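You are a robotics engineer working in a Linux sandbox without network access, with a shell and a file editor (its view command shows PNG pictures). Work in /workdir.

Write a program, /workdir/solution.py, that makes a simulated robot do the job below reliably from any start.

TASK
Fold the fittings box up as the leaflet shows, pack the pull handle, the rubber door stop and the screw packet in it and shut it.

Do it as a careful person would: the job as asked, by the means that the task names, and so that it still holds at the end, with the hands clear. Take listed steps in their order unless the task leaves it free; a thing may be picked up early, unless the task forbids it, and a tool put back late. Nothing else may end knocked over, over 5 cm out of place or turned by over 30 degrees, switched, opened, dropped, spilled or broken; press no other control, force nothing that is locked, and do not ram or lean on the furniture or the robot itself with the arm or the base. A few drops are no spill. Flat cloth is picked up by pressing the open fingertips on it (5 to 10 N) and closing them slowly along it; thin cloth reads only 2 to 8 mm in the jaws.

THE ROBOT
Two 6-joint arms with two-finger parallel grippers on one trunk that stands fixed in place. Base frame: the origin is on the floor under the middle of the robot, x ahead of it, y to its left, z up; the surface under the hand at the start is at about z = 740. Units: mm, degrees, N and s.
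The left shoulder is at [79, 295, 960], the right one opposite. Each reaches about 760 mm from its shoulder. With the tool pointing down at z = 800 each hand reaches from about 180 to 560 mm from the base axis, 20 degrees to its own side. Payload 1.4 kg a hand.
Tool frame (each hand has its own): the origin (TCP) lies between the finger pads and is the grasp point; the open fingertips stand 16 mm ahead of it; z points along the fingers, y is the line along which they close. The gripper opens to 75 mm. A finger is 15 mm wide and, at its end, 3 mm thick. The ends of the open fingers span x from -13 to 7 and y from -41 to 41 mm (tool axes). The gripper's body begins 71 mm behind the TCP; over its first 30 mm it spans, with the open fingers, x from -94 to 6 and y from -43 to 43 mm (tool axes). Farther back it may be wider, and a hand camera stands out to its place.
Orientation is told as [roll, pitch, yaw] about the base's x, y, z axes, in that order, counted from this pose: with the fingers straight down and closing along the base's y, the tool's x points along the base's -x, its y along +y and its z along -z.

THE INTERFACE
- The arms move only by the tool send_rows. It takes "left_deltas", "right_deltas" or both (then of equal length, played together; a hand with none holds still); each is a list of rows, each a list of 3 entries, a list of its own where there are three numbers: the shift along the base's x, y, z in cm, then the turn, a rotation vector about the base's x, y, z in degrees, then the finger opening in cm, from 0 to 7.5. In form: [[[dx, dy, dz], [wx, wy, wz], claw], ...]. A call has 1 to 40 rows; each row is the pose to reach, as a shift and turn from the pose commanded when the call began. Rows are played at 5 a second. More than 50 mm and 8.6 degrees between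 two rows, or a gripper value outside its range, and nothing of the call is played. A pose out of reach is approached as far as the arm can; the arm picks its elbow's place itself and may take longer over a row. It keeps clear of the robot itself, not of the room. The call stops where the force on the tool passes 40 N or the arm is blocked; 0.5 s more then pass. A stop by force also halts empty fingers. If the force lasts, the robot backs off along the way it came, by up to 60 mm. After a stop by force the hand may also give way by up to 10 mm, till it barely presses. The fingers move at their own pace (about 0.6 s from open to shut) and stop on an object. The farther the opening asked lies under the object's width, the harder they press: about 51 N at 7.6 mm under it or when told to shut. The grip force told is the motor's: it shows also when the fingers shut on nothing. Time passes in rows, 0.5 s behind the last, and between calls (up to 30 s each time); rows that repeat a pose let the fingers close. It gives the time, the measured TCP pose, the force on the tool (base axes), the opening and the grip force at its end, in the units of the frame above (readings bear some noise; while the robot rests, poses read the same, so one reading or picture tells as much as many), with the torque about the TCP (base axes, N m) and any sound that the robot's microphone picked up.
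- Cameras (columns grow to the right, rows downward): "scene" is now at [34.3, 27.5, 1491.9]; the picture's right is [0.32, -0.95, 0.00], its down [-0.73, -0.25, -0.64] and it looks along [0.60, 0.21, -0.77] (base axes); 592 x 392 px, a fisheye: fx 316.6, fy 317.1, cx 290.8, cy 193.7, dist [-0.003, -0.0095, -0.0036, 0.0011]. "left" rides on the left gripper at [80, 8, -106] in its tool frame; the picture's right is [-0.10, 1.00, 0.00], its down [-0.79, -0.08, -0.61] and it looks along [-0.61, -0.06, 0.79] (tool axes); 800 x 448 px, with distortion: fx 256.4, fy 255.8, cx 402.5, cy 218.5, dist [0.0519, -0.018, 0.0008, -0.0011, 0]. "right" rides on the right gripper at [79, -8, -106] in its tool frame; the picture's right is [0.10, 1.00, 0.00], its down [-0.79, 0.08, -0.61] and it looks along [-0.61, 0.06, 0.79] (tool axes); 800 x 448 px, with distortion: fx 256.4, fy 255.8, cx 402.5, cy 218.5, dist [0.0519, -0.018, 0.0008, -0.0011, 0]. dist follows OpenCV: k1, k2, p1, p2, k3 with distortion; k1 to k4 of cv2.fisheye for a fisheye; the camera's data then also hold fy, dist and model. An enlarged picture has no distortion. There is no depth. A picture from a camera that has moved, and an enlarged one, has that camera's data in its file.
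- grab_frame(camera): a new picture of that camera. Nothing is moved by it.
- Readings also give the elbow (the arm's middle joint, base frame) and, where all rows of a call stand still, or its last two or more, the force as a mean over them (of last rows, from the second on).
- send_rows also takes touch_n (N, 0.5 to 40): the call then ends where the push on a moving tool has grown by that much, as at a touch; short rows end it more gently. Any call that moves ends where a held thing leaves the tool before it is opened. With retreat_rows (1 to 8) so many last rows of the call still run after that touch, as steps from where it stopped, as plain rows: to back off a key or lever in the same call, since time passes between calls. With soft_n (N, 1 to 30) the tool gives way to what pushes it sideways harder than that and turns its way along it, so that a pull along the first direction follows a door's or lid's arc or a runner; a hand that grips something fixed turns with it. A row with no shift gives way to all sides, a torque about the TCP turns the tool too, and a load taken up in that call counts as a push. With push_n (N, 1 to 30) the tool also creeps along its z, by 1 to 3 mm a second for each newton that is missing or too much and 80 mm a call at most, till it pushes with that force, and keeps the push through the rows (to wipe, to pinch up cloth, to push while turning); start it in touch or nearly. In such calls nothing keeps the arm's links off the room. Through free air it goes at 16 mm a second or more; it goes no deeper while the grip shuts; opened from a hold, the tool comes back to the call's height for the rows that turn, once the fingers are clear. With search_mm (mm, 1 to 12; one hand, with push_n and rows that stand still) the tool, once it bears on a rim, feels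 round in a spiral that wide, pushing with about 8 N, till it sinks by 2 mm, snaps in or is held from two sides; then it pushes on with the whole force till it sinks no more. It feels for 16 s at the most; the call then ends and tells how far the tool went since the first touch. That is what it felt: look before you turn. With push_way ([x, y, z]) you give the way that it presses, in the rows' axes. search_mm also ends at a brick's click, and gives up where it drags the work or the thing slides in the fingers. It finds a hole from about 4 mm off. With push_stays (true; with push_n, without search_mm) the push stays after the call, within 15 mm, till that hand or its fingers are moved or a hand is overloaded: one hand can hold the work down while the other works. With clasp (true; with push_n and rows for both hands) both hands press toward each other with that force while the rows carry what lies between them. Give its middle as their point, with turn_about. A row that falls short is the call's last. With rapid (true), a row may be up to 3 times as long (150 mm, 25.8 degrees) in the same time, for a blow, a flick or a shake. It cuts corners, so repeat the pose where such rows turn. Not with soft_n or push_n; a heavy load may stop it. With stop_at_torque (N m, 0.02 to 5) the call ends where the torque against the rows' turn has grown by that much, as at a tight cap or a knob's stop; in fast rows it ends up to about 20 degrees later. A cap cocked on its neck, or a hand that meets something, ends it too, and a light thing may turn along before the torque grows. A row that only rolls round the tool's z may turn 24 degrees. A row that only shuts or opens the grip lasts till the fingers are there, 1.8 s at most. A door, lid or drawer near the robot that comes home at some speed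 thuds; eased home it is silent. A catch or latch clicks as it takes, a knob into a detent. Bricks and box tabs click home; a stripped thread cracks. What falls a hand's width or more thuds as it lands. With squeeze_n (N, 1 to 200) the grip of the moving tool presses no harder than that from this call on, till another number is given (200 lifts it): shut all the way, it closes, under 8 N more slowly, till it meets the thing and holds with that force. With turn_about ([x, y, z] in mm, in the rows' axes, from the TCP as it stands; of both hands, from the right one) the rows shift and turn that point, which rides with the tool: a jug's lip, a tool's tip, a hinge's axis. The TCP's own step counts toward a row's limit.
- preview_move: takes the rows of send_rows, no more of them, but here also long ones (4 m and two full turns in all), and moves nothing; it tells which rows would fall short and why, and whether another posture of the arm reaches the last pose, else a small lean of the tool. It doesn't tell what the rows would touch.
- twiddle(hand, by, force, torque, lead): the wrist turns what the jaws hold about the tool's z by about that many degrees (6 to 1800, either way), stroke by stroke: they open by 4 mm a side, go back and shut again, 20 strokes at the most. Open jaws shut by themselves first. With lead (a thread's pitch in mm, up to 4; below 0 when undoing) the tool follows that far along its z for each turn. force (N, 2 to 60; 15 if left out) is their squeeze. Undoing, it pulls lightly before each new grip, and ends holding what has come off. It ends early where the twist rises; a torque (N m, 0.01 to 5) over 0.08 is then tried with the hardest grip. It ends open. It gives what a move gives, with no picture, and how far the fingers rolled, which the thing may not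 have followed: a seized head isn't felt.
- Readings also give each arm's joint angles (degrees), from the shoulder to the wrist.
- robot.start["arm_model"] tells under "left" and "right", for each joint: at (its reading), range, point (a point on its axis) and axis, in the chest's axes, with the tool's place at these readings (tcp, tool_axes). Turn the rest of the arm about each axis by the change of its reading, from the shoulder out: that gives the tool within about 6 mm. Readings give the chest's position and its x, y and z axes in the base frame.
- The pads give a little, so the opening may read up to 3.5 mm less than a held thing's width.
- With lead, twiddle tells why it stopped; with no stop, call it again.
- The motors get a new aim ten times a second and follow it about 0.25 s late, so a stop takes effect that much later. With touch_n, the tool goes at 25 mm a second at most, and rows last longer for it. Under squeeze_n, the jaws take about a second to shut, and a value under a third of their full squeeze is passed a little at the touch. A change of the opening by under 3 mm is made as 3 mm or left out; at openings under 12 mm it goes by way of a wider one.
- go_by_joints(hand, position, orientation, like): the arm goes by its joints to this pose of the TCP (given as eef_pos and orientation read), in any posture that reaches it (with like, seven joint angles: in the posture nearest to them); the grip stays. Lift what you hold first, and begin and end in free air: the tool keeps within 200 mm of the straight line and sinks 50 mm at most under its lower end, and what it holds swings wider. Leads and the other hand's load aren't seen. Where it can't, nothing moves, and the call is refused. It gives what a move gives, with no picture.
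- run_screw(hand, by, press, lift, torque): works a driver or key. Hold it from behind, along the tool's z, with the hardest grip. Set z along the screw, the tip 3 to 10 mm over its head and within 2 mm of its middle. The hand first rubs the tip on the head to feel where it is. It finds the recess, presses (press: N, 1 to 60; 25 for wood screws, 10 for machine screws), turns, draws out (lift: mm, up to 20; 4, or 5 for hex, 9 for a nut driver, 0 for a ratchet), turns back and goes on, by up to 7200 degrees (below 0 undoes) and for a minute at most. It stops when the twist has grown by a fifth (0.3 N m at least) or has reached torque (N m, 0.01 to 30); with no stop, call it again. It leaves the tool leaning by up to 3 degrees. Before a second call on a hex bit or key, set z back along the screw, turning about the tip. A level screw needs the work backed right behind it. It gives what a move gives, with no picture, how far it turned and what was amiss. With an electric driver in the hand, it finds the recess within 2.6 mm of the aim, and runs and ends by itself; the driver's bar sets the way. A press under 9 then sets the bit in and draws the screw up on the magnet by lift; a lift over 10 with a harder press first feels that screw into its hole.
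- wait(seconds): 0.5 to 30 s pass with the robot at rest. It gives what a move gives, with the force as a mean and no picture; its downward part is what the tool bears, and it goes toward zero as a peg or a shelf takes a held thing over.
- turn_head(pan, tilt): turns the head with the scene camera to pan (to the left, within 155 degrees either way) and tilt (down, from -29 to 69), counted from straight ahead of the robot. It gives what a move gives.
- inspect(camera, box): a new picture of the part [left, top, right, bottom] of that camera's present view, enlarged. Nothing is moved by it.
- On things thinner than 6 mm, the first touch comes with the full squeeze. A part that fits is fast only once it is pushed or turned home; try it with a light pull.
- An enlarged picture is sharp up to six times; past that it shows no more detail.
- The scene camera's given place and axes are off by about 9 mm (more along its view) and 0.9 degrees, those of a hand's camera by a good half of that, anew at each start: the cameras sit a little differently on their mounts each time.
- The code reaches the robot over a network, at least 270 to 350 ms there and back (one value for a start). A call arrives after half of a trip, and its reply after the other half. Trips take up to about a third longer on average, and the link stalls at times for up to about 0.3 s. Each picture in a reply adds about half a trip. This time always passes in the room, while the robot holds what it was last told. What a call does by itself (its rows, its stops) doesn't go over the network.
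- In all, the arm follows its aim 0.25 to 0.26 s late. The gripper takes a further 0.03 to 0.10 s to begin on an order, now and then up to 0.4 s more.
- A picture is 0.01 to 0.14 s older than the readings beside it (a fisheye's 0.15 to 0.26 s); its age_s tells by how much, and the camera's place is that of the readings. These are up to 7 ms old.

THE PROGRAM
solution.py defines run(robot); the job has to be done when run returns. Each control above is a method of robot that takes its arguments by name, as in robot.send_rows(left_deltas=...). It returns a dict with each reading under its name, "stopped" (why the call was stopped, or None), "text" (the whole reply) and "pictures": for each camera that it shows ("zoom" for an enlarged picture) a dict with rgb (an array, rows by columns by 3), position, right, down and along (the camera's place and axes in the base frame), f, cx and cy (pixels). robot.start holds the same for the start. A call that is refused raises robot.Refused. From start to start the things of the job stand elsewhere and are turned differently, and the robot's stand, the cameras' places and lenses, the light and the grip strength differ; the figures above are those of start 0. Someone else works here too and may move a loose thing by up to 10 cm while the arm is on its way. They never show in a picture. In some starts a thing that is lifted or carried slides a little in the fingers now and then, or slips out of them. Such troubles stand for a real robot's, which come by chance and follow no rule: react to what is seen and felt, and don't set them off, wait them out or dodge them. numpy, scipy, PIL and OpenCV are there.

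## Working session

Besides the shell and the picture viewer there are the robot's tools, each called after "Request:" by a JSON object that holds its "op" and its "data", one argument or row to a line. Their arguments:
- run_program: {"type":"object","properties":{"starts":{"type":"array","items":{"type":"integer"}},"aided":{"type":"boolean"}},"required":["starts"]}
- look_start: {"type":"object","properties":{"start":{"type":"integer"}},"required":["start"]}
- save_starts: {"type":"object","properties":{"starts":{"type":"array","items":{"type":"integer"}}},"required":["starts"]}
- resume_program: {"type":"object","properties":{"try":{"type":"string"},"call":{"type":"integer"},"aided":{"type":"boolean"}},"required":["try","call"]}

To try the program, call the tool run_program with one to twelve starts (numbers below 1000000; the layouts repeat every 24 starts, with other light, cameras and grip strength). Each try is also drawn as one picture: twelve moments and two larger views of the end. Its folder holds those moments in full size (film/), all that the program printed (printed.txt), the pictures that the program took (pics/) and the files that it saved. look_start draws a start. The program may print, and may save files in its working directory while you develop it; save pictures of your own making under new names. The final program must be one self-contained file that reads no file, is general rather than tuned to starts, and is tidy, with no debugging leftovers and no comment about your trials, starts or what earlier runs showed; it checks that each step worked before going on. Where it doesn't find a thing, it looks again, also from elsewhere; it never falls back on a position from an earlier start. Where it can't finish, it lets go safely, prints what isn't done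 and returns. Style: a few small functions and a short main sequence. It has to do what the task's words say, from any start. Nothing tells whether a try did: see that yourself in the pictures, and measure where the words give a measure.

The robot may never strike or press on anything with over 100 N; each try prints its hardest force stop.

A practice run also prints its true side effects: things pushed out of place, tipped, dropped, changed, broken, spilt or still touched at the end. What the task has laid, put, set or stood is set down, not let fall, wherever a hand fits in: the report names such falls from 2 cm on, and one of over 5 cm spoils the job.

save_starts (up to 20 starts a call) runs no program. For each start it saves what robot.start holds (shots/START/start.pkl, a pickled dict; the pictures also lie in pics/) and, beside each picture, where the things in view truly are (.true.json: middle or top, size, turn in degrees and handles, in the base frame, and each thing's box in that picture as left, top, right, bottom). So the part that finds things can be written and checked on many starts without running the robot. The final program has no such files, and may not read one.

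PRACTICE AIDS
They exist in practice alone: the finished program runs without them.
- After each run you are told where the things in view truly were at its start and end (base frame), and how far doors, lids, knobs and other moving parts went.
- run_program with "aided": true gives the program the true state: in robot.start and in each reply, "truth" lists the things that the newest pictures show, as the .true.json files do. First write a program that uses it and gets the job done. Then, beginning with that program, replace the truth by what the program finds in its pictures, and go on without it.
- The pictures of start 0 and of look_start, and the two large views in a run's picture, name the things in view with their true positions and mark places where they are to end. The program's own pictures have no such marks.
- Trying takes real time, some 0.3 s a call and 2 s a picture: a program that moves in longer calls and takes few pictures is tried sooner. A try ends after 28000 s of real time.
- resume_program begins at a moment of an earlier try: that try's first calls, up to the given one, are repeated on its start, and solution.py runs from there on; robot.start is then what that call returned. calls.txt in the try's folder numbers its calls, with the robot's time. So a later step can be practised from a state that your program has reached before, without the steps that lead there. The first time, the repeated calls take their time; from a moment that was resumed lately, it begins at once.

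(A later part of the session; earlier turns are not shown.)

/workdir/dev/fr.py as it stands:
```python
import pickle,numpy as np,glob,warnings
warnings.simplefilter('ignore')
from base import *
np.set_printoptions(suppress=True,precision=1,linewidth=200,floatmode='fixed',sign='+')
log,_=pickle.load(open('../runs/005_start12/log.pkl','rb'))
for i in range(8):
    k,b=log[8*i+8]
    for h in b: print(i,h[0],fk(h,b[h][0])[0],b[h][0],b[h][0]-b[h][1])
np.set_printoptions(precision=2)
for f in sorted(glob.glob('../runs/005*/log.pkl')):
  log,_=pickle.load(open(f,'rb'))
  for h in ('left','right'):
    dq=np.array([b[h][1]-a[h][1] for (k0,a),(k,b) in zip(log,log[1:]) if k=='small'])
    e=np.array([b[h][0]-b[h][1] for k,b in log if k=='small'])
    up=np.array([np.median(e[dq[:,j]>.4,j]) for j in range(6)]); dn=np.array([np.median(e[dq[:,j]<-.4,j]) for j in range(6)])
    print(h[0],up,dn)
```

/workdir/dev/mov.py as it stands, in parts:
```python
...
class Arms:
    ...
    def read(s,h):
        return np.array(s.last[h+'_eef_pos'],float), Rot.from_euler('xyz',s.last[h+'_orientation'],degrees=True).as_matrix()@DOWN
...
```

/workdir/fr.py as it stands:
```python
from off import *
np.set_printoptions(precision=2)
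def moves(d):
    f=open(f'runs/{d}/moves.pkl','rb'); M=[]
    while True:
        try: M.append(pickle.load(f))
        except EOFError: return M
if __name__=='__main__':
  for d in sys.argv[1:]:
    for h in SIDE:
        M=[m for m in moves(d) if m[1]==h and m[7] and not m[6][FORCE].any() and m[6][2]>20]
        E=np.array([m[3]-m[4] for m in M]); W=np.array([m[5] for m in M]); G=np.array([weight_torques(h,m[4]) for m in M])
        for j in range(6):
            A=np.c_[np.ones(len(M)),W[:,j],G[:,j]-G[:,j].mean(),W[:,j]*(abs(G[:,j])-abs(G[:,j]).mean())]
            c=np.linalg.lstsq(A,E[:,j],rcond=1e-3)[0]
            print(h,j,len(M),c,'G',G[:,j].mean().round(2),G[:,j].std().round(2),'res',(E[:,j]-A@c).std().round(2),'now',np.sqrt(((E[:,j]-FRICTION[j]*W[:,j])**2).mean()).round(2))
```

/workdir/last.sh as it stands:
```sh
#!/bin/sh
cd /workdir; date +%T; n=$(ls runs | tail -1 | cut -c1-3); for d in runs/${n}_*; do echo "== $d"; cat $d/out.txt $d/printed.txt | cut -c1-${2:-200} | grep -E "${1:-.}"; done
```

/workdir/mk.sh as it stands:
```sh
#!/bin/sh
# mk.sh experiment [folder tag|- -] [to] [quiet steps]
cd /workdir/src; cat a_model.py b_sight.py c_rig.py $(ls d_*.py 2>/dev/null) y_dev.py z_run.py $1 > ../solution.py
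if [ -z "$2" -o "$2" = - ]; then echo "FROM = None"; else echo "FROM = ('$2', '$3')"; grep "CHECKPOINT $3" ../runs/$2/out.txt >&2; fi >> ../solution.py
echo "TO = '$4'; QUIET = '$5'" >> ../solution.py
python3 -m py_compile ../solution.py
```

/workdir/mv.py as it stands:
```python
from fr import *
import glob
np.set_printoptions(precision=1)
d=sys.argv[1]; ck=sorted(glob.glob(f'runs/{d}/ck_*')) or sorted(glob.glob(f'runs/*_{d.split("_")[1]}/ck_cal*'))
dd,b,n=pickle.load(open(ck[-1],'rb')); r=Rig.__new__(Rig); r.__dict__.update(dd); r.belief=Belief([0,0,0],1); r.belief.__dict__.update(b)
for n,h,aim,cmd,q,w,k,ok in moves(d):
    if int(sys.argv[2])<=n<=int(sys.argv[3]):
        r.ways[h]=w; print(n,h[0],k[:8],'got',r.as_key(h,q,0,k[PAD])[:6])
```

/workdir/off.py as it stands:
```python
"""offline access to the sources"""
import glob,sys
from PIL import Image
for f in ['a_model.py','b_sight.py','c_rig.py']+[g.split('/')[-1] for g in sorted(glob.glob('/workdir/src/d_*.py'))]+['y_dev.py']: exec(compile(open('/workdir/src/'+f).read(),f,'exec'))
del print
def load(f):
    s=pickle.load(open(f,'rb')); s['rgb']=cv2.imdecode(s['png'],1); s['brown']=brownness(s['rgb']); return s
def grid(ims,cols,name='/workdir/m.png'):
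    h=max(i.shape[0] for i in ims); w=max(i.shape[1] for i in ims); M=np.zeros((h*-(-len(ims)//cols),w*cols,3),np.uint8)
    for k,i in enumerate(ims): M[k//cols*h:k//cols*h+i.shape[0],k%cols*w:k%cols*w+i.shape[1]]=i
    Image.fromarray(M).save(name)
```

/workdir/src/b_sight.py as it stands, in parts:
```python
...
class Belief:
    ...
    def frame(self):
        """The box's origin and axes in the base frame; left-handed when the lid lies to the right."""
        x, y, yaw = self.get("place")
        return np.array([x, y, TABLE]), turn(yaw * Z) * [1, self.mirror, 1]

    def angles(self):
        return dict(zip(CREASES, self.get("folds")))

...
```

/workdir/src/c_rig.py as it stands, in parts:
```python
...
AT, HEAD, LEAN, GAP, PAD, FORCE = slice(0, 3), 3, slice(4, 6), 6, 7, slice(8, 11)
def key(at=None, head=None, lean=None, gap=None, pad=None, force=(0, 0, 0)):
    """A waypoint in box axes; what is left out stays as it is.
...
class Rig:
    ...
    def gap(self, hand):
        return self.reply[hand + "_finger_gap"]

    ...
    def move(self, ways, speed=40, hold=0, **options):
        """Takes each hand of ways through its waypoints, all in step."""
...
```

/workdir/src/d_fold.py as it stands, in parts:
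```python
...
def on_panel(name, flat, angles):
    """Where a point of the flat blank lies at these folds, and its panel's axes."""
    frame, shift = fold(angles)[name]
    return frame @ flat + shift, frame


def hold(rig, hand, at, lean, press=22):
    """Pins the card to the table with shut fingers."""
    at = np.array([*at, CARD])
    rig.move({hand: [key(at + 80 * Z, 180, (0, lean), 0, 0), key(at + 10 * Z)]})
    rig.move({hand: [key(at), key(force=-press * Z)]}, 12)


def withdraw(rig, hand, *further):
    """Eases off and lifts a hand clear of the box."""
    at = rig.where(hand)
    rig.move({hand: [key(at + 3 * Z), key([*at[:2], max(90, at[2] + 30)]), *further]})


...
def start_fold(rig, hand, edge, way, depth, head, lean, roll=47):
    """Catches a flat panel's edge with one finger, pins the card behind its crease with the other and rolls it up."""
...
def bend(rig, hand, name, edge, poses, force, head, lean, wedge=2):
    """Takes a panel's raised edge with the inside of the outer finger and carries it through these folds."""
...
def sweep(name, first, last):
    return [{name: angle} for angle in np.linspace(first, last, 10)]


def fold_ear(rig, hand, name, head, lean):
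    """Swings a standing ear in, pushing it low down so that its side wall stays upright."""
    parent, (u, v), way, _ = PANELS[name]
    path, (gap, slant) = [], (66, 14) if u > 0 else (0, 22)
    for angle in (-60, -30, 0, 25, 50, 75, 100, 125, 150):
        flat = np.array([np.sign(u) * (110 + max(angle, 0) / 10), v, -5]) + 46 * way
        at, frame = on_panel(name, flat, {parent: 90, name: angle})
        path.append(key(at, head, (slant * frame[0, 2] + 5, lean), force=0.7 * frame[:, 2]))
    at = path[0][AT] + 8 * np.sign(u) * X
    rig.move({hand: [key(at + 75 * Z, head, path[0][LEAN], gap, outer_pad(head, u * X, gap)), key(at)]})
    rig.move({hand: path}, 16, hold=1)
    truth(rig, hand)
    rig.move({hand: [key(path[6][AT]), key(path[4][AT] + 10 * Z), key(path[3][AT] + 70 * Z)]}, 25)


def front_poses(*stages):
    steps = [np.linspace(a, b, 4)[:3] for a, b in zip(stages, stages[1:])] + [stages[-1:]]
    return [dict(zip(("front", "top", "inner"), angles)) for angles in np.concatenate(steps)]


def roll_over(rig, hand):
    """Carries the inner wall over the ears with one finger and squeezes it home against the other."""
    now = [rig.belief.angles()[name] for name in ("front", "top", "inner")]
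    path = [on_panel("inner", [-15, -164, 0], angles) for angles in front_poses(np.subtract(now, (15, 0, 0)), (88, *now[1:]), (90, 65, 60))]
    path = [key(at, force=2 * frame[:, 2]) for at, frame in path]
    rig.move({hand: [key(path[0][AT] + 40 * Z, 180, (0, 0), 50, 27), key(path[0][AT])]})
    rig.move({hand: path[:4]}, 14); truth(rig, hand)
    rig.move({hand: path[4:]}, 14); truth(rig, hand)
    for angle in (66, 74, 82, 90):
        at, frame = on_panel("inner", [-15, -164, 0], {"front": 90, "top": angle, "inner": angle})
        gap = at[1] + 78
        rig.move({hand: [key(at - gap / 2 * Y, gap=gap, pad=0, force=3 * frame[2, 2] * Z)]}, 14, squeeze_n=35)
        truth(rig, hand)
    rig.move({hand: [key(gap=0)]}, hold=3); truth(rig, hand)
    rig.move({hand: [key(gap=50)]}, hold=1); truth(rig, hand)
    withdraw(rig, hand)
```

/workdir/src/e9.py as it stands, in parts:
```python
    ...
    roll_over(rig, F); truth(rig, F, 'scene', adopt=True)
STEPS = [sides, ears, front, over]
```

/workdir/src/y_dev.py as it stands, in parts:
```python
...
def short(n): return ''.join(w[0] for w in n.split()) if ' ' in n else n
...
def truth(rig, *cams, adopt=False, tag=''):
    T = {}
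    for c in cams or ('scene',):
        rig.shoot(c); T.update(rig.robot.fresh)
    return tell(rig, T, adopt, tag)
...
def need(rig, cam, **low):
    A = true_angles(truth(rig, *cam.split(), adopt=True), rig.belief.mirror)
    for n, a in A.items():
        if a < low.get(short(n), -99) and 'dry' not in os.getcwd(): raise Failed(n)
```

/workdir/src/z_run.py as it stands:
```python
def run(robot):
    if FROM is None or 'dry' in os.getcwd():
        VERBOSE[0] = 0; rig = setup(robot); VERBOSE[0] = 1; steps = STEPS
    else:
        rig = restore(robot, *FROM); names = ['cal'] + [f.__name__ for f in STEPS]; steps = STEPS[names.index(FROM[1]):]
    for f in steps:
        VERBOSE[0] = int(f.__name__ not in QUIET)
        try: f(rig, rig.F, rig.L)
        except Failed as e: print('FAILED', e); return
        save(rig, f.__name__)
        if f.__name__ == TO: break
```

Request:
{"op": "resume_program", "data": {
  "try": "031_start18",
  "call": 69,
  "aided": true
}}

```text
start 18: the program ran to its end; ended at 229 s after 22 calls; force stops 0; side effects: fit box is still touched; fit box right back ear is still touched; picture: runs/034_start18/film.png
truly, at the start (base frame, mm): fittings box middle [418.0, 125.0, 741.0], turned 176.0 degrees; pull handle middle [531.0, 391.0, 750.0], turned -100.0 degrees; fittings box inside top [417.0, 123.0, 743.0], turned 176.0 degrees; rubber door stop middle [724.0, 457.0, 750.0], turned -167.0 degrees; screw packet middle [626.0, -102.0, 750.0], turned 10.0 degrees; fittings box right lid wing middle [288.0, -67.0, 741.0], turned to 0.0 degrees (shut 90.0, open 0.0); fittings box right back ear middle [285.0, 33.0, 741.0], turned to 0.0 degrees (shut 90.0, open 0.0); fittings box lid middle [404.0,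 -72.0, 741.0], turned to 0.0 degrees (shut 90.0, open 0.0); fittings box back wall middle [410.0, 24.0, 741.0], turned to -0.0 degrees (shut 90.0, open 0.0); fittings box right side middle [292.0, 133.0, 741.0], turned to 0.0 degrees (shut 90.0, open 0.0); fittings box lid flap middle [397.0, -163.0, 741.0], turned to 0.0 degrees (shut 90.0, open 0.0); hanger screw middle [420.0, 553.0, 762.0], turned 0.0 degrees; hanger screw middle [420.0, 578.0, 762.0], turned 0.0 degrees; hanger screw middle [420.0, 603.0, 762.0], turned 0.0 degrees; screw block middle [420.0, 590.0, 750.0], turned -90.0 degrees; hanger screw middle [420.0, 628.0, 762.0], turned 0.0 degrees
truly, at the end (base frame, mm): fittings box middle [384.0, 97.0, 741.0], turned 179.0 degrees; pull handle middle [531.0, 391.0, 750.0], turned -100.0 degrees; fittings box inside top [384.0, 95.0, 743.0], turned 179.0 degrees; screw packet middle [626.0, -102.0, 750.0], turned 10.0 degrees; fittings box right back ear middle [267.0, 1.0, 765.0], turned to -27.0 degrees (shut 90.0, open 0.0); fittings box front wall middle [386.0, 198.0, 742.0], turned to 0.0 degrees (shut 90.0, open 0.0); fittings box right front ear middle [311.0, 179.0, 768.0], turned to 75.8 degrees (shut 90.0, open 0.0); fittings box right lid wing middle [265.0, -101.0, 742.0], turned to 0.0 degrees (shut 90.0, open 0.0); fittings box right side middle [281.0, 99.0, 766.0], turned to 85.9 degrees (shut 90.0, open 0.0); fittings box wall top middle [387.0, 226.0, 742.0], turned to 0.1 degrees (shut 90.0, open 0.0); fittings box left front ear middle [467.0, 181.0, 771.0], turned to 63.9 degrees (shut 90.0, open 0.0); fittings box left side middle [491.0, 95.0, 766.0], turned to 77.4 degrees (shut 90.0, open 0.0); fittings box back wall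 middle [382.0, -4.0, 741.0], turned to 0.0 degrees (shut 90.0, open 0.0); fittings box inner wall middle [387.0, 253.0, 742.0], turned to 0.0 degrees (shut 90.0, open 0.0); fittings box lid middle [380.0, -100.0, 741.0], turned to -0.0 degrees (shut 90.0, open 0.0); fittings box left back ear middle [494.0, -6.0, 764.0], turned to -11.3 degrees (shut 90.0, open 0.0)
truly, parts that move: fittings box right lid wing turns from 90 (shut) to 0 (open) degrees: 0 at the start, 0 to 0 on the way, 0 at the end; fittings box right back ear turns from 90 (shut) to 0 (open) degrees: 0 at the start, -44.7 to 0 on the way, -27 at the end; fittings box lid turns from 90 (shut) to 0 (open) degrees: 0 at the start, 0 to 0 on the way, -0 at the end; fittings box back wall turns from 90 (shut) to 0 (open) degrees: -0 at the start, -0 to -0 on the way, 0 at the end; fittings box right side turns from 90 (shut) to 0 (open) degrees: 0 at the start, 0 to 96.1 on the way, 85.9 at the end; fittings box lid flap turns from 90 (shut) to 0 (open) degrees: 0 at the start, 0 to 0 on the way, 0 at the end; fittings box right front ear turns from 90 (shut) to 0 (open) degrees: -44.7 at the start, -44.7 to 142.4 on the way, 75.8 at the end; fittings box left back ear turns from 90 (shut) to 0 (open) degrees: -11.3 at the start, -11.3 to -11.3 on the way, -11.3 at the end
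```

```bash
cd /workdir && ./last.sh
```

```text
11:52:00
== runs/034_start18
CLIP 70 left [-12.   -7.3 172.2  -6.6   8.5 -84.2]
NOTE 70 ["left hand out of reach, approached as far as the arm can: row 31 (row 31: the arm would meet the robot's body; short by 12.0 mm and 1.0 degrees)"]
CLIP 72 left [-12.8  -3.8 171.1  -9.2   6.6 -81.4]
   T 73  [384.  97.  -1.] tilt 0 fs=86 fbe=-11 ns=86 nfe=142 nbe=-45
   T 75  [384.  97.  -1.] tilt 0 fs=86 fbe=-11 ns=86 nfe=76 nbe=-45
   T 78  [384.  97.  -1.] tilt 0 fs=81 ffe=118 fbe=-11 ns=86 nfe=76 nbe=-45
   T 80  [384.  97.  -1.] tilt 0 fs=77 ffe=64 ns=86 nfe=76 nbe=-45
CLIP 85 right [ 57.7   9.4 147.7  -4.9   4.8 115.8]
NOTE 86 ["right hand out of reach, approached as far as the arm can: row 5 (row 5: the arm would meet the robot's body; short by 15.0 mm and 2.0 degrees)"]
   T 88  [384.  97.  -1.] tilt 0 fs=77 ffe=64 ns=86 nfe=76 nbe=-28
NOTE 89 ["right hand out of reach, approached as far as the arm can: row 1 (row 1: the arm would meet the robot's body; short by 4.0 mm and 1.0 degrees)"]
   T 91  [384.  97.  -1.] tilt 0 fs=77 ffe=64 ns=86 nfe=76 nbe=-27
FAILED near back ear
```

```bash
cd /workdir && python3 - <<'E'
from off import *
fs=sorted(glob.glob('runs/034_start18/shots/*.pkl'))[:4]
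grid([load(f)['rgb'][:,100:700] for f in fs],2)
E
python3 mv.py 034_start18 70 80
```

```text
71 l [-152.6  -90.7   10.   110.    16.    12.     0.    -0. ] got [-152.7  -91.4   79.7  109.2   16.2   12. ]
72 l [-72.9 -36.7  25.  110.  -14.1  12.    0.   -0. ] got [-70.3 -35.9  24.  109.  -13.9  12.5]
74 l [ -88.  -117.7   82.5  110.   -14.1   12.     0.    -0. ] got [ -87.5 -117.7   81.6  109.5  -13.9   12.2]
76 l [152.6 -90.7  10.  110.   -2.   12.   66.   33. ] got [151.  -93.2   8.3 109.2  -2.5  11.9]
77 l [ 72.9 -36.7  25.  110.   17.1  12.   66.   33. ] got [ 56.7 -56.1  18.4 108.7  12.5   9.3]
79 l [  88.  -117.7   82.5  110.    17.1   12.    66.    33. ] got [  87.8 -115.6   84.4  109.6   17.4   12.7]
```

View /workdir/m.png

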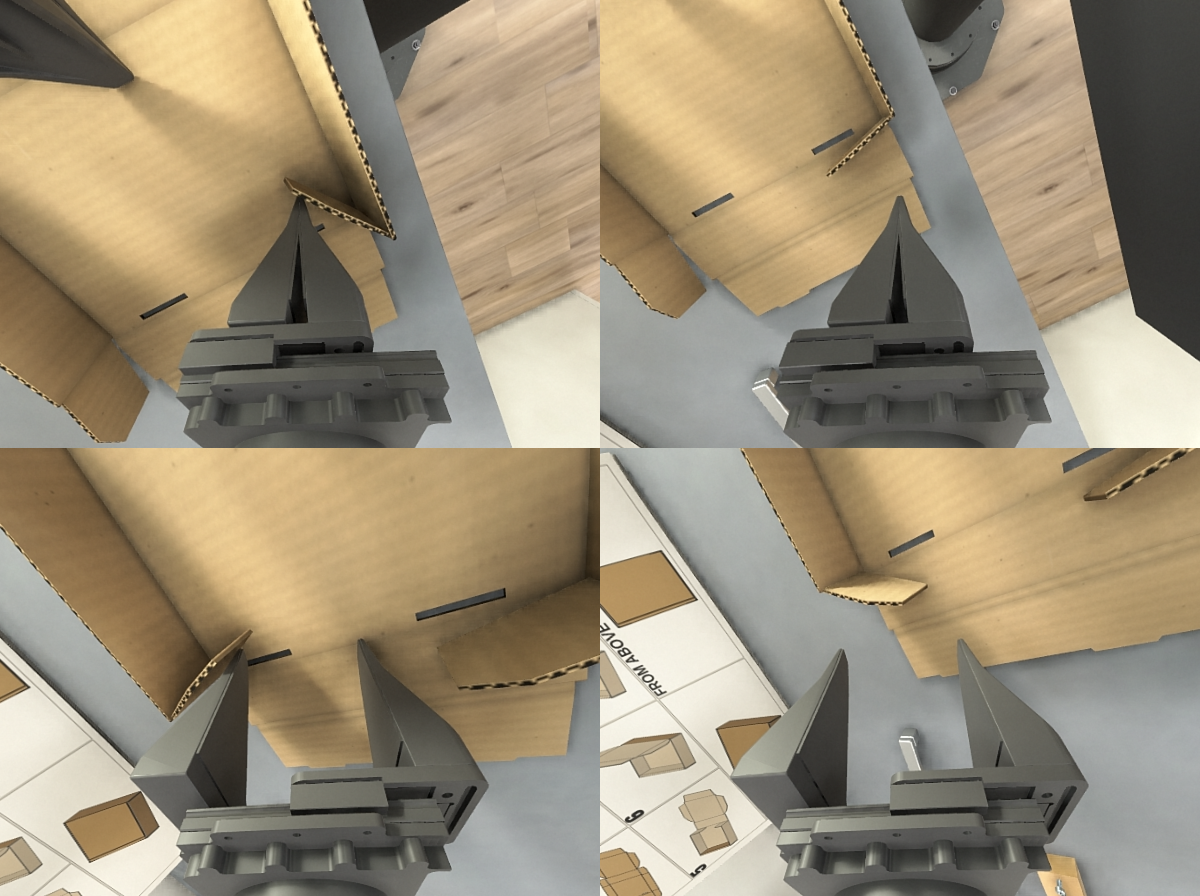

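```bash
cd /workdir && python3 - <<'E'
s=open('src/d_fold.py').read()
s=s.replace("(66, 14) if u > 0 else (0, 22)","(66, 7) if u > 0 else (0, 17)").replace("(slant * frame[0, 2] + 5, lean)","(slant * frame[0, 2] * (angle >= 0), lean)").replace("at = path[0][AT] + 8 * np.sign(u) * X","at = path[0][AT] + 3 * np.sign(u) * X")
open('src/d_fold.py','w').write(s)
E
./mk.sh e9.py 031_start18 sides x "ears"; python3 dry.py
```

```text
CHECKPOINT cal 21
CHECKPOINT sides 45
CHECKPOINT ears 72
CHECKPOINT front 85
CHECKPOINT over 105
CHECKPOINT sides 69
```

Request:
{"op": "resume_program", "data": {
  "try": "031_start18",
  "call": 69,
  "aided": true
}}

```text
start 18: the program ran to its end; ended at 316 s after 63 calls; force stops 0; side effects: fit box is still touched; picture: runs/035_start18/film.png
truly, at the start (base frame, mm): fittings box middle [418.0, 125.0, 741.0], turned 176.0 degrees; pull handle middle [531.0, 391.0, 750.0], turned -100.0 degrees; fittings box inside top [417.0, 123.0, 743.0], turned 176.0 degrees; rubber door stop middle [724.0, 457.0, 750.0], turned -167.0 degrees; screw packet middle [626.0, -102.0, 750.0], turned 10.0 degrees; fittings box right lid wing middle [288.0, -67.0, 741.0], turned to 0.0 degrees (shut 90.0, open 0.0); fittings box right back ear middle [285.0, 33.0, 741.0], turned to 0.0 degrees (shut 90.0, open 0.0); fittings box lid middle [404.0, -72.0, 741.0], turned to 0.0 degrees (shut 90.0, open 0.0); fittings box back wall middle [410.0, 24.0, 741.0], turned to -0.0 degrees (shut 90.0, open 0.0); fittings box right side middle [292.0, 133.0, 741.0], turned to 0.0 degrees (shut 90.0, open 0.0); fittings box lid flap middle [397.0, -163.0, 741.0], turned to 0.0 degrees (shut 90.0, open 0.0); hanger screw middle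 [420.0, 553.0, 762.0], turned 0.0 degrees; hanger screw middle [420.0, 578.0, 762.0], turned 0.0 degrees; hanger screw middle [420.0, 603.0, 762.0], turned 0.0 degrees; screw block middle [420.0, 590.0, 750.0], turned -90.0 degrees; hanger screw middle [420.0, 628.0, 762.0], turned 0.0 degrees
truly, at the end (base frame, mm): fittings box middle [385.0, 98.0, 741.0], turned 179.0 degrees; pull handle middle [531.0, 391.0, 750.0], turned -100.0 degrees; fittings box inside top [385.0, 96.0, 743.0], turned 179.0 degrees; rubber door stop middle [724.0, 457.0, 750.0], turned -167.0 degrees; screw packet middle [626.0, -102.0, 750.0], turned 10.0 degrees; fittings box inner wall middle [387.0, 184.0, 801.0], turned to 34.0 degrees (shut 90.0, open 0.0); fittings box back wall middle [383.0, -4.0, 742.0], turned to 0.0 degrees (shut 90.0, open 0.0); fittings box right back ear middle [309.0, 20.0, 766.0], turned to 76.7 degrees (shut 90.0, open 0.0); fittings box wall top middle [388.0, 204.0, 783.0], turned to 56.3 degrees (shut 90.0, open 0.0); fittings box front wall middle [388.0, 190.0, 761.0], turned to 51.3 degrees (shut 90.0, open 0.0); fittings box right side middle [284.0, 100.0, 766.0], turned to 90.0 degrees (shut 90.0, open 0.0); fittings box right front ear middle [315.0, 174.0, 766.0], turned to 87.3 degrees (shut 90.0, open 0.0); fittings box left back ear middle [460.0, 14.0, 768.0], turned to 71.9 degrees (shut 90.0, open 0.0); fittings box left front ear middle [461.0, 172.0, 768.0], turned to 84.3 degrees (shut 90.0, open 0.0); fittings box left side middle [488.0, 95.0, 766.0], turned to 86.3 degrees (shut 90.0, open 0.0); fittings box lid middle [381.0, -99.0, 742.0], turned to -0.0 degrees (shut 90.0, open 0.0)
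truly, parts that move: fittings box right lid wing turns from 90 (shut) to 0 (open) degrees: 0 at the start, 0 to 0 on the way, 0 at the end; fittings box right back ear turns from 90 (shut) to 0 (open) degrees: 0 at the start, -44.7 to 143.6 on the way, 76.7 at the end; fittings box lid turns from 90 (shut) to 0 (open) degrees: 0 at the start, 0 to 0 on the way, -0 at the end; fittings box back wall turns from 90 (shut) to 0 (open) degrees: -0 at the start, -0 to -0 on the way, 0 at the end; fittings box right side turns from 90 (shut) to 0 (open) degrees: 0 at the start, 0 to 96.1 on the way, 90 at the end; fittings box lid flap turns from 90 (shut) to 0 (open) degrees: 0 at the start, 0 to 0 on the way, 0 at the end; fittings box right front ear turns from 90 (shut) to 0 (open) degrees: -44.7 at the start, -44.7 to 141.2 on the way, 87.3 at the end; fittings box left back ear turns from 90 (shut) to 0 (open) degrees: -11.3 at the start, -11.3 to 134.7 on the way, 71.9 at the end
```

```bash
cd /workdir && ./last.sh
```

```text
11:56:53
== runs/035_start18
   T 72  [384.  97.  -1.] tilt 0 fs=86 fbe=-11 ns=85 nfe=141 nbe=-45
   T 74  [384.  97.  -1.] tilt 0 fs=86 fbe=-11 ns=85 nfe=75 nbe=-45
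   T 77  [384.  97.  -1.] tilt 0 fs=73 ffe=144 fbe=-11 ns=85 nfe=75 nbe=-45
   T 79  [384.  97.  -1.] tilt 0 fs=74 ffe=77 ns=85 nfe=75 nbe=-45
   T 86  [385.  97.  -1.] tilt 0 fs=75 ffe=78 ns=86 nfe=75 nbe=144
   T 88  [385.  97.  -1.] tilt 0 fs=75 ffe=78 ns=86 nfe=75 nbe=77
   T 91  [385.  97.  -1.] tilt 0 fs=75 ffe=77 fbe=135 ns=86 nfe=75 nbe=77
   T 93  [385.  97.  -1.] tilt 0 fs=75 ffe=77 fbe=72 ns=86 nfe=75 nbe=77
   T 96  [385.  97.  -1.] tilt 0 ffe=77 fbe=72 nfe=75 nbe=77
CHECKPOINT ears 96
97 r at=-25 48 13 o=180 0 -30 d=-3 0 -1 f=0 0 0 F=1 0 -1 g=0
98 r at=-25 48 3 o=180 0 -30 d=-8 5 -6 f=0 0 -22 F=2 -1 -27 g=0
99 l at=-25 -121 13 o=180 0 2 d=-2 0 0 f=0 0 0 F=-1 2 -1 g=65
100 l at=-25 -121 3 o=180 0 2 d=-4 1 -6 f=0 4 -23 F=0 1 -24 g=59
101 l at=-25 -125 3 o=180 0 -38 d=-5 -1 -3 f=0 1 -15 F=3 5 -16 g=48
   T 102 -2 gap 58.6 48.3 [385.  97.  -1.] tilt 0 top=24 inner=19 fs=75 ffe=73 fbe=72 ns=86 nfe=75 nbe=77
103 l at=-25 -121 48 o=180 0 0 d=-1 0 0 f=0 0 0 F=-4 -1 1 g=65
   T 104  [385.  97.  -1.] tilt 0 top=7 inner=4 fs=75 ffe=70 fbe=72 ns=86 nfe=75 nbe=77
105 l at=-20 -188 2 o=180 0 35 d=-2 0 0 f=0 0 0 F=0 0 -2 g=70
106 l at=-20 -42 37 o=180 0 0 d=-3 -9 10 f=0 -1 -2 F=0 -2 -10 g=70
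107 l at=-20 -42 37 o=180 0 0 d=-3 -8 6 f=0 -2 -3 F=4 2 -8 g=70
   T 108  [385.  97.  -1.] tilt 0 front=87 top=75 inner=49 fs=87 ffe=90 fbe=72 ns=87 nfe=90 nbe=77
109 l at=-20 -111 140 o=180 0 0 d=2 -1 0 f=0 0 0 F=1 0 3 g=70
   T 110  [385.  97.  -1.] tilt 0 front=46 top=38 inner=25 fs=86 ffe=83 fbe=72 ns=88 nfe=84 nbe=77
CHECKPOINT front 110
111 l at=-15 -121 65 o=180 0 0 d=-1 -2 -1 f=0 0 0 F=-1 0 -1 g=52
112 l at=-15 -48 73 o=180 0 0 d=0 6 -2 f=0 1 -2 F=5 3 -1 g=52
   T 113  [385.  98.  -1.] tilt 0 front=82 top=49 inner=29 fs=84 ffe=88 fbe=72 ns=87 nfe=89 nbe=77
114 l at=-15 -44 37 o=180 0 0 d=-1 5 4 f=0 -1 -2 F=0 -2 -6 g=49
   T 115  [385.  98.  -1.] tilt 0 front=81 top=70 inner=47 fs=88 ffe=89 fbe=72 ns=88 nfe=89 nbe=77
116 l at=-15 -62 34 o=180 0 0 d=0 1 4 f=0 0 -2 F=3 3 -5 g=33
   T 117  [385.  98.  -1.] tilt 0 front=90 top=74 inner=46 fs=88 ffe=91 fbe=72 ns=88 nfe=91 nbe=77
NOTE 118 ['stopped in row 2 (left hand): the held thing left the tool; the commanded pose is now the measured one']
119 r at=-25 48 3 o=180 0 -30 d=-7 4 -7 f=0 0 -22 F=4 -3 -26 g=0
119 l at=-15 -65 27 o=180 0 1 d=-1 0 7 f=0 0 0 F=0 0 -2 g=25
   T 120  [385.  98.  -1.] tilt 0 front=90 top=92 inner=46 fs=89 ffe=90 fbe=72 ns=89 nfe=90 nbe=77
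NOTE 121 ['stopped in row 2 (left hand): the held thing left the tool; the commanded pose is now the measured one']
122 r at=-25 48 3 o=180 0 -30 d=-5 3 -4 f=0 0 -22 F=0 -3 -25 g=0
122 l at=-15 -69 22 o=180 0 1 d=-1 1 11 f=0 0 0 F=-1 0 0 g=17
   T 123  [385.  98.  -1.] tilt 0 front=90 top=98 inner=55 fs=90 ffe=90 fbe=72 ns=90 nfe=90 nbe=77
124 l at=-15 -73 19 o=180 0 1 d=-1 2 12 f=0 0 0 F=-1 0 -12 g=15
   T 125  [385.  98.  -1.] tilt 0 front=89 top=97 inner=62 fs=90 ffe=90 fbe=72 ns=90 nfe=90 nbe=77
126 l at=-15 -73 19 o=180 0 1 d=2 0 11 f=0 0 0 F=0 0 -13 g=15
   T 127  [385.  98.  -1.] tilt 0 front=89 top=97 inner=62 fs=90 ffe=90 fbe=72 ns=90 nfe=90 nbe=77
128 l at=-14 -75 19 o=180 0 1 d=0 3 0 f=0 0 0 F=-1 0 -4 g=50
   T 129  [385.  98.  -1.] tilt 0 front=88 top=90 inner=50 fs=90 ffe=90 fbe=72 ns=90 nfe=90 nbe=77
130 l at=-15 -72 90 o=180 0 1 d=-1 2 1 f=0 0 0 F=1 0 1 g=50
   T 132  [385.  98.  -1.] tilt 0 front=51 top=56 inner=34 fs=86 ffe=84 fbe=72 ns=90 nfe=87 nbe=77
CHECKPOINT over 132
```

```bash
cd /workdir && python3 - <<'E'
s=open('src/d_fold.py').read()
i=s.index('def roll_over')
s=s[:i]+'''def roll_over(rig, hand):
    """Carries the inner wall over the ears with one finger and squeezes it home against the other."""
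    now = [rig.belief.angles()[name] for name in ("front", "top", "inner")]
    path = [on_panel("inner", [-10, -166, 0], angles) for angles in front_poses(np.subtract(now, (15, 0, 0)), (80, *now[1:]), (88, 65, 60))]
    path = [key(at, force=2 * frame[:, 2]) for at, frame in path]
    rig.move({hand: [key(path[0][AT] + 40 * Z, 180, (0, 0), 36, 18), key(path[0][AT])]})
    rig.move({hand: path}, 14); truth(rig, hand)
    rig.move({hand: [key((-10, -44, 22), force=-2 * Z)]}, 14); truth(rig, hand)
    rig.move({hand: [key((-10, -63, 17), gap=29, pad=0), key((-10, -66, 11), force=-2 * Z)]}, 14, squeeze_n=20); truth(rig, hand)
    rig.move({hand: [key((-10, -71, 13))]}, 14); truth(rig, hand)
    for n in (20, 35, 200):
        rig.move({hand: [key(gap=0)]}, hold=3, squeeze_n=n); truth(rig, hand)
        if rig.gap(hand) < 11: break
    rig.move({hand: [key(gap=50)]}, hold=1); truth(rig, hand)
    withdraw(rig, hand)
'''
open('src/d_fold.py','w').write(s)
E
./mk.sh e9.py 035_start18 front x "ears"
```

```text
CHECKPOINT front 110
```

Request:
{"op": "resume_program", "data": {
  "try": "035_start18",
  "call": 110,
  "aided": true
}}

```text
start 18: the program ran to its end; ended at 310 s after 18 calls; force stops 0; side effects: fit box is still touched; picture: runs/036_start18/film.png
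truly, at the start (base frame, mm): fittings box middle [418.0, 125.0, 741.0], turned 176.0 degrees; pull handle middle [531.0, 391.0, 750.0], turned -100.0 degrees; fittings box inside top [417.0, 123.0, 743.0], turned 176.0 degrees; rubber door stop middle [724.0, 457.0, 750.0], turned -167.0 degrees; screw packet middle [626.0, -102.0, 750.0], turned 10.0 degrees; fittings box right lid wing middle [288.0, -67.0, 741.0], turned to 0.0 degrees (shut 90.0, open 0.0); fittings box right back ear middle [285.0, 33.0, 741.0], turned to 0.0 degrees (shut 90.0, open 0.0); fittings box lid middle [404.0, -72.0, 741.0], turned to 0.0 degrees (shut 90.0, open 0.0); fittings box back wall middle [410.0, 24.0, 741.0], turned to -0.0 degrees (shut 90.0, open 0.0); fittings box right side middle [292.0, 133.0, 741.0], turned to 0.0 degrees (shut 90.0, open 0.0); fittings box lid flap middle [397.0, -163.0, 741.0], turned to 0.0 degrees (shut 90.0, open 0.0); hanger screw middle [420.0, 553.0, 762.0], turned 0.0 degrees; hanger screw middle [420.0, 578.0, 762.0], turned 0.0 degrees; hanger screw middle [420.0, 603.0, 762.0], turned 0.0 degrees; screw block middle [420.0, 590.0, 750.0], turned -90.0 degrees; hanger screw middle [420.0, 628.0, 762.0], turned 0.0 degrees
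truly, at the end (base frame, mm): fittings box middle [385.0, 98.0, 741.0], turned 179.0 degrees; pull handle middle [531.0, 391.0, 750.0], turned -100.0 degrees; fittings box inside top [385.0, 96.0, 743.0], turned 179.0 degrees; rubber door stop middle [724.0, 457.0, 750.0], turned -167.0 degrees; screw packet middle [626.0, -102.0, 750.0], turned 10.0 degrees; fittings box inner wall middle [388.0, 196.0, 805.0], turned to 24.8 degrees (shut 90.0, open 0.0); fittings box back wall middle [383.0, -4.0, 741.0], turned to 0.0 degrees (shut 90.0, open 0.0); fittings box right back ear middle [309.0, 20.0, 766.0], turned to 76.7 degrees (shut 90.0, open 0.0); fittings box wall top middle [388.0, 208.0, 780.0], turned to 47.1 degrees (shut 90.0, open 0.0); fittings box front wall middle [388.0, 191.0, 759.0], turned to 46.1 degrees (shut 90.0, open 0.0); fittings box right side middle [284.0, 100.0, 766.0], turned to 91.0 degrees (shut 90.0, open 0.0); fittings box right front ear middle [315.0, 174.0, 766.0], turned to 87.9 degrees (shut 90.0, open 0.0); fittings box left back ear middle [460.0, 14.0, 768.0], turned to 71.9 degrees (shut 90.0, open 0.0); fittings box left front ear middle [461.0, 172.0, 768.0], turned to 83.3 degrees (shut 90.0, open 0.0); fittings box left side middle [488.0, 95.0, 766.0], turned to 86.2 degrees (shut 90.0, open 0.0); fittings box lid middle [381.0, -100.0, 741.0], turned to -0.0 degrees (shut 90.0, open 0.0)
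truly, parts that move: fittings box right lid wing turns from 90 (shut) to 0 (open) degrees: 0 at the start, 0 to 0 on the way, 0 at the end; fittings box right back ear turns from 90 (shut) to 0 (open) degrees: 0 at the start, -44.7 to 143.6 on the way, 76.7 at the end; fittings box lid turns from 90 (shut) to 0 (open) degrees: 0 at the start, 0 to 0 on the way, -0 at the end; fittings box back wall turns from 90 (shut) to 0 (open) degrees: -0 at the start, -0 to -0 on the way, 0 at the end; fittings box right side turns from 90 (shut) to 0 (open) degrees: 0 at the start, 0 to 96.1 on the way, 91 at the end; fittings box lid flap turns from 90 (shut) to 0 (open) degrees: 0 at the start, 0 to 0 on the way, 0 at the end; fittings box right front ear turns from 90 (shut) to 0 (open) degrees: -44.7 at the start, -44.7 to 141.2 on the way, 87.9 at the end; fittings box left back ear turns from 90 (shut) to 0 (open) degrees: -11.3 at the start, -11.3 to 134.7 on the way, 71.9 at the end
```

```bash
cd /workdir && ./last.sh
```

```text
12:00:58
== runs/036_start18
111 l at=-10 -121 67 o=180 0 0 d=-2 -2 -1 f=0 0 0 F=0 0 -1 g=36
112 l at=-10 -43 37 o=180 0 0 d=-1 3 17 f=0 -1 -2 F=-4 -1 -16 g=36
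   T 113  [385.  98.  -1.] tilt 0 front=78 top=66 inner=35 fs=85 ffe=88 fbe=72 ns=87 nfe=88 nbe=77
114 l at=-10 -44 22 o=180 0 0 d=0 0 28 f=0 0 -2 F=2 0 -20 g=36
   T 115  [385.  98.  -1.] tilt 0 front=73 top=74 inner=33 fs=87 ffe=88 fbe=72 ns=87 nfe=88 nbe=77
116 l at=-10 -66 11 o=180 0 0 d=-1 -3 36 f=0 0 -2 F=0 -1 -25 g=29
   T 117  [385.  98.  -1.] tilt 0 front=69 top=83 inner=30 fs=90 ffe=88 fbe=72 ns=90 nfe=88 nbe=77
118 l at=-10 -71 13 o=180 0 0 d=-1 0 35 f=0 0 0 F=-1 -3 -23 g=29
   T 119  [385.  98.  -1.] tilt 0 front=68 top=84 inner=29 fs=90 ffe=88 fbe=72 ns=90 nfe=88 nbe=77
120 l at=-10 -72 13 o=180 0 0 d=-1 -4 35 f=0 0 0 F=2 1 -27 g=17
   T 121  [385.  98.  -1.] tilt 0 front=68 top=83 inner=30 fs=90 ffe=88 fbe=72 ns=90 nfe=88 nbe=77
122 l at=-10 -73 13 o=180 0 0 d=-1 -1 35 f=0 0 0 F=-1 2 -24 g=0
   T 123  [385.  98.  -1.] tilt 0 front=65 top=81 inner=33 fs=90 ffe=88 fbe=72 ns=90 nfe=88 nbe=77
124 l at=-9 -75 13 o=180 0 0 d=-2 -7 34 f=0 0 0 F=1 2 -24 g=50
   T 125  [385.  98.  -1.] tilt 0 front=69 top=70 inner=48 fs=91 ffe=98 fbe=72 ns=91 nfe=97 nbe=77
126 l at=-11 -81 90 o=180 0 -1 d=2 -2 2 f=0 0 0 F=0 0 3 g=50
   T 128  [385.  98.  -1.] tilt 0 front=46 top=47 inner=25 fs=86 ffe=83 fbe=72 ns=91 nfe=88 nbe=77
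CHECKPOINT over 128
```

```bash
cd /workdir && python3 - <<'E'
s=open('src/d_fold.py').read()
s=s.replace("180, (0, 0), 36, 18), key(path[0][AT])]})","180, (0, 0), 62, 31), key(path[0][AT])]})")
s=s.replace("""    rig.move({hand: [key((-10, -44, 22), force=-2 * Z)]}, 14); truth(rig, hand)
    rig.move({hand: [key((-10, -63, 17), gap=29, pad=0), key((-10, -66, 11), force=-2 * Z)]}, 14, squeeze_n=20); truth(rig, hand)
    rig.move({hand: [key((-10, -71, 13))]}, 14); truth(rig, hand)
""","""    rig.move({hand: [key((-10, -76 + k * 3.5, 36 - k), gap=62 - 7 * k, pad=0, force=-2 * Z) for k in range(1, 5)]}, 14); truth(rig, hand)
    rig.move({hand: [key((-10, -62, 11), force=-2 * Z)]}, 14); truth(rig, hand)
    rig.move({hand: [key((-10, -71, 13))]}, 14); truth(rig, hand)
""")
open('src/d_fold.py','w').write(s)
E
./mk.sh e9.py 035_start18 front x "ears"
```

```text
CHECKPOINT front 110
```

Request:
{"op": "resume_program", "data": {
  "try": "035_start18",
  "call": 110,
  "aided": true
}}

```text
start 18: the program ran to its end; ended at 312 s after 20 calls; force stops 0; side effects: fit box is still touched; picture: runs/037_start18/film.png
truly, at the start (base frame, mm): fittings box middle [418.0, 125.0, 741.0], turned 176.0 degrees; pull handle middle [531.0, 391.0, 750.0], turned -100.0 degrees; fittings box inside top [417.0, 123.0, 743.0], turned 176.0 degrees; rubber door stop middle [724.0, 457.0, 750.0], turned -167.0 degrees; screw packet middle [626.0, -102.0, 750.0], turned 10.0 degrees; fittings box right lid wing middle [288.0, -67.0, 741.0], turned to 0.0 degrees (shut 90.0, open 0.0); fittings box right back ear middle [285.0, 33.0, 741.0], turned to 0.0 degrees (shut 90.0, open 0.0); fittings box lid middle [404.0, -72.0, 741.0], turned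 to 0.0 degrees (shut 90.0, open 0.0); fittings box back wall middle [410.0, 24.0, 741.0], turned to -0.0 degrees (shut 90.0, open 0.0); fittings box right side middle [292.0, 133.0, 741.0], turned to 0.0 degrees (shut 90.0, open 0.0); fittings box lid flap middle [397.0, -163.0, 741.0], turned to 0.0 degrees (shut 90.0, open 0.0); hanger screw middle [420.0, 553.0, 762.0], turned 0.0 degrees; hanger screw middle [420.0, 578.0, 762.0], turned 0.0 degrees; hanger screw middle [420.0, 603.0, 762.0], turned 0.0 degrees; screw block middle [420.0, 590.0, 750.0], turned -90.0 degrees; hanger screw middle [420.0, 628.0, 762.0], turned 0.0 degrees
truly, at the end (base frame, mm): fittings box middle [386.0, 98.0, 741.0], turned 179.0 degrees; pull handle middle [531.0, 391.0, 750.0], turned -100.0 degrees; fittings box inside top [385.0, 96.0, 743.0], turned 179.0 degrees; rubber door stop middle [724.0, 457.0, 750.0], turned -167.0 degrees; screw packet middle [626.0, -102.0, 750.0], turned 10.0 degrees; fittings box back wall middle [383.0, -3.0, 741.0], turned to 0.0 degrees (shut 90.0, open 0.0); fittings box wall top middle [387.0, 171.0, 792.0], turned to 69.7 degrees (shut 90.0, open 0.0); fittings box right back ear middle [309.0, 20.0, 766.0], turned to 76.7 degrees (shut 90.0, open 0.0); fittings box inner wall middle [387.0, 167.0, 769.0], turned to 108.4 degrees (shut 90.0, open 0.0); fittings box front wall middle [387.0, 174.0, 766.0], turned to 89.8 degrees (shut 90.0, open 0.0); fittings box right side middle [284.0, 100.0, 766.0], turned to 90.0 degrees (shut 90.0, open 0.0); fittings box right front ear middle [315.0, 173.0, 766.0], turned to 89.6 degrees (shut 90.0, open 0.0); fittings box left back ear middle [460.0, 14.0, 767.0], turned to 71.9 degrees (shut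 90.0, open 0.0); fittings box left side middle [488.0, 95.0, 766.0], turned to 88.3 degrees (shut 90.0, open 0.0); fittings box lid middle [381.0, -99.0, 741.0], turned to -0.0 degrees (shut 90.0, open 0.0); fittings box right lid wing middle [265.0, -100.0, 742.0], turned to 0.0 degrees (shut 90.0, open 0.0)
truly, parts that move: fittings box right lid wing turns from 90 (shut) to 0 (open) degrees: 0 at the start, 0 to 0 on the way, 0 at the end; fittings box right back ear turns from 90 (shut) to 0 (open) degrees: 0 at the start, 0 to 76.7 on the way, 76.7 at the end; fittings box lid turns from 90 (shut) to 0 (open) degrees: 0 at the start, 0 to 0 on the way, -0 at the end; fittings box back wall turns from 90 (shut) to 0 (open) degrees: -0 at the start, -0 to -0 on the way, 0 at the end; fittings box right side turns from 90 (shut) to 0 (open) degrees: 0 at the start, 0 to 90 on the way, 90 at the end; fittings box lid flap turns from 90 (shut) to 0 (open) degrees: 0 at the start, 0 to 0 on the way, 0 at the end; fittings box inner wall turns from 90 (shut) to 0 (open) degrees: 24.7 at the start, 24.7 to 109.6 on the way, 108.4 at the end; fittings box left back ear turns from 90 (shut) to 0 (open) degrees: 71.9 at the start, 71.9 to 71.9 on the way, 71.9 at the end
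```

```bash
cd /workdir && ./last.sh
```

```text
12:02:23
== runs/037_start18
111 l at=-10 -121 67 o=180 0 0 d=-1 -2 0 f=0 0 0 F=0 0 -1 g=64
112 l at=-10 -43 37 o=180 0 0 d=-1 4 2 f=0 -1 -2 F=-1 -2 -5 g=61
   T 113  [385.  98.  -1.] tilt 0 front=82 top=71 inner=47 fs=88 ffe=89 fbe=72 ns=88 nfe=89 nbe=77
114 l at=-10 -62 32 o=180 0 0 d=0 3 1 f=0 0 -2 F=5 2 -3 g=44
   T 115  [385.  98.  -1.] tilt 0 front=89 top=76 inner=46 fs=88 ffe=90 fbe=72 ns=88 nfe=90 nbe=77
116 l at=-10 -62 11 o=180 0 0 d=-1 -1 3 f=0 0 -2 F=0 0 -5 g=34
   T 117  [385.  98.  -1.] tilt 0 front=90 top=97 inner=48 fs=90 ffe=90 fbe=72 ns=90 nfe=90 nbe=77
118 l at=-10 -71 13 o=180 0 0 d=-1 7 2 f=0 0 0 F=-3 -5 0 g=34
   T 119  [385.  98.  -1.] tilt 0 front=89 top=96 inner=49 fs=90 ffe=90 fbe=72 ns=90 nfe=90 nbe=77
120 l at=-10 -72 13 o=180 0 0 d=-2 3 1 f=0 0 0 F=5 -1 -1 g=23
   T 121  [385.  98.  -1.] tilt 0 front=89 top=96 inner=63 fs=90 ffe=90 fbe=72 ns=90 nfe=90 nbe=77
122 l at=-10 -72 13 o=180 0 0 d=0 2 1 f=0 0 0 F=3 0 -6 g=19
   T 123  [385.  98.  -1.] tilt 0 front=89 top=82 inner=83 fs=89 ffe=90 fbe=72 ns=90 nfe=90 nbe=77
124 l at=-10 -72 13 o=180 0 0 d=0 -3 1 f=0 0 0 F=-2 0 -8 g=9
   T 125  [385.  98.  -1.] tilt 0 front=90 top=70 inner=110 fs=88 ffe=90 fbe=72 ns=90 nfe=90 nbe=77
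126 l at=-10 -73 12 o=180 0 0 d=-3 -2 -2 f=0 0 0 F=0 1 -1 g=50
   T 127  [385.  98.  -1.] tilt 0 front=90 top=70 inner=109 fs=88 ffe=90 fbe=72 ns=90 nfe=90 nbe=77
128 l at=-13 -75 90 o=180 0 0 d=1 0 0 f=0 0 0 F=0 1 3 g=50
   T 130  [386.  98.  -1.] tilt 0 front=90 top=70 inner=108 fs=88 ffe=90 fbe=72 ns=90 nfe=90 nbe=77
CHECKPOINT over 130
```

```bash
cd /workdir && python3 - <<'E'
s=open('src/e9.py').read()
s=s.replace("STEPS = [sides, ears, front, over]",'''def seat(rig, F, L):
    rig.move({F: [key((0, -70, 80), 100, (0, 10), 70, 0), key((0, -70, 60))]})
    for n in (8, 16, 26):
        rig.move({F: [key((0, -70, 53), force=-n * Z)]}, 12, hold=2); truth(rig, F)
    withdraw(rig, F); truth(rig, F, 'scene', adopt=True)
def wings(rig, F, L):
    withdraw(rig, L, key((0, 260, 110), 120, (0, -20)))
    hold(rig, F, (-15, 136), 25)
    for n, s in (('far wing', 1), ('near wing', -1)):
        start_fold(rig, L, (s * 138, 228), s * X, 41, 90, (0, -20)); need(rig, L, **{short(n): 12})
        bend(rig, L, n, (s * 138, 228), sweep(n, 22, 162), 7, 90, (0, -20)); need(rig, L, **{short(n): 60})
def flap(rig, F, L):
    withdraw(rig, F); hold(rig, F, (-15, 50), 25)
    start_fold(rig, L, (-15, 310), Y, 41.5, 180, (0, 0)); need(rig, L, flap=12)
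    bend(rig, L, 'flap', (-15, 310), sweep('flap', 22, 162), 8, 180, (0, 0)); need(rig, L, flap=60)
STEPS = [sides, ears, front, over, seat, wings, flap]''')
open('src/e9.py','w').write(s)
E
./mk.sh e9.py 037_start18 over x "ears"; python3 dry.py
```

```text
CHECKPOINT cal 21
CHECKPOINT sides 45
CHECKPOINT ears 72
CHECKPOINT front 85
CHECKPOINT over 105
CHECKPOINT seat 115
CHECKPOINT wings 140
CHECKPOINT flap 154
CHECKPOINT over 130
```

Request:
{"op": "resume_program", "data": {
  "try": "037_start18",
  "call": 130,
  "aided": true
}}

```text
start 18: the program ran to its end; ended at 424 s after 49 calls; force stops 0; side effects: fit box is still touched; picture: runs/038_start18/film.png
truly, at the start (base frame, mm): fittings box middle [418.0, 125.0, 741.0], turned 176.0 degrees; pull handle middle [531.0, 391.0, 750.0], turned -100.0 degrees; fittings box inside top [417.0, 123.0, 743.0], turned 176.0 degrees; rubber door stop middle [724.0, 457.0, 750.0], turned -167.0 degrees; screw packet middle [626.0, -102.0, 750.0], turned 10.0 degrees; fittings box right lid wing middle [288.0, -67.0, 741.0], turned to 0.0 degrees (shut 90.0, open 0.0); fittings box right back ear middle [285.0, 33.0, 741.0], turned to 0.0 degrees (shut 90.0, open 0.0); fittings box lid middle [404.0, -72.0, 741.0], turned to 0.0 degrees (shut 90.0, open 0.0); fittings box back wall middle [410.0, 24.0, 741.0], turned to -0.0 degrees (shut 90.0, open 0.0); fittings box right side middle [292.0, 133.0, 741.0], turned to 0.0 degrees (shut 90.0, open 0.0); fittings box lid flap middle [397.0, -163.0, 741.0], turned to 0.0 degrees (shut 90.0, open 0.0); hanger screw middle [420.0, 553.0, 762.0], turned 0.0 degrees; hanger screw middle [420.0, 578.0, 762.0], turned 0.0 degrees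; hanger screw middle [420.0, 603.0, 762.0], turned 0.0 degrees; screw block middle [420.0, 590.0, 750.0], turned -90.0 degrees; hanger screw middle [420.0, 628.0, 762.0], turned 0.0 degrees
truly, at the end (base frame, mm): fittings box middle [385.0, 98.0, 741.0], turned 179.0 degrees; pull handle middle [531.0, 391.0, 750.0], turned -100.0 degrees; fittings box inside top [385.0, 96.0, 743.0], turned 179.0 degrees; rubber door stop middle [724.0, 457.0, 750.0], turned -167.0 degrees; screw packet middle [626.0, -102.0, 750.0], turned 10.0 degrees; fittings box back wall middle [383.0, -3.0, 741.0], turned to 0.0 degrees (shut 90.0, open 0.0); fittings box right back ear middle [308.0, 20.0, 766.0], turned to 76.7 degrees (shut 90.0, open 0.0); fittings box lid flap middle [379.0, -169.0, 762.0], turned to 93.3 degrees (shut 90.0, open 0.0); fittings box right side middle [284.0, 101.0, 766.0], turned to 90.0 degrees (shut 90.0, open 0.0); fittings box left back ear middle [460.0, 14.0, 768.0], turned to 71.7 degrees (shut 90.0, open 0.0); fittings box lid middle [380.0, -99.0, 741.0], turned to -0.0 degrees (shut 90.0, open 0.0); fittings box left side middle [488.0, 96.0, 766.0], turned to 86.2 degrees (shut 90.0, open 0.0); fittings box inner wall middle [387.0, 181.0, 792.0], turned to 63.0 degrees (shut 90.0, open 0.0); fittings box right front ear middle [315.0, 174.0, 766.0], turned to 87.2 degrees (shut 90.0, open 0.0); fittings box right lid wing middle [284.0, -100.0, 760.0], turned to 91.4 degrees (shut 90.0, open 0.0); fittings box front wall middle [387.0, 190.0, 761.0], turned to 50.7 degrees (shut 90.0, open 0.0)
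truly, parts that move: fittings box right lid wing turns from 90 (shut) to 0 (open) degrees: 0 at the start, 0 to 170.1 on the way, 91.4 at the end; fittings box right back ear turns from 90 (shut) to 0 (open) degrees: 0 at the start, 0 to 76.7 on the way, 76.7 at the end; fittings box lid turns from 90 (shut) to 0 (open) degrees: 0 at the start, 0 to 0.1 on the way, -0 at the end; fittings box back wall turns from 90 (shut) to 0 (open) degrees: -0 at the start, -0.1 to -0 on the way, 0 at the end; fittings box right side turns from 90 (shut) to 0 (open) degrees: 0 at the start, 0 to 90 on the way, 90 at the end; fittings box lid flap turns from 90 (shut) to 0 (open) degrees: 0 at the start, 0 to 172 on the way, 93.3 at the end; fittings box inner wall turns from 90 (shut) to 0 (open) degrees: 24.7 at the start, 24.7 to 109.6 on the way, 63 at the end; fittings box left back ear turns from 90 (shut) to 0 (open) degrees: 71.9 at the start, 71.7 to 71.9 on the way, 71.7 at the end
```

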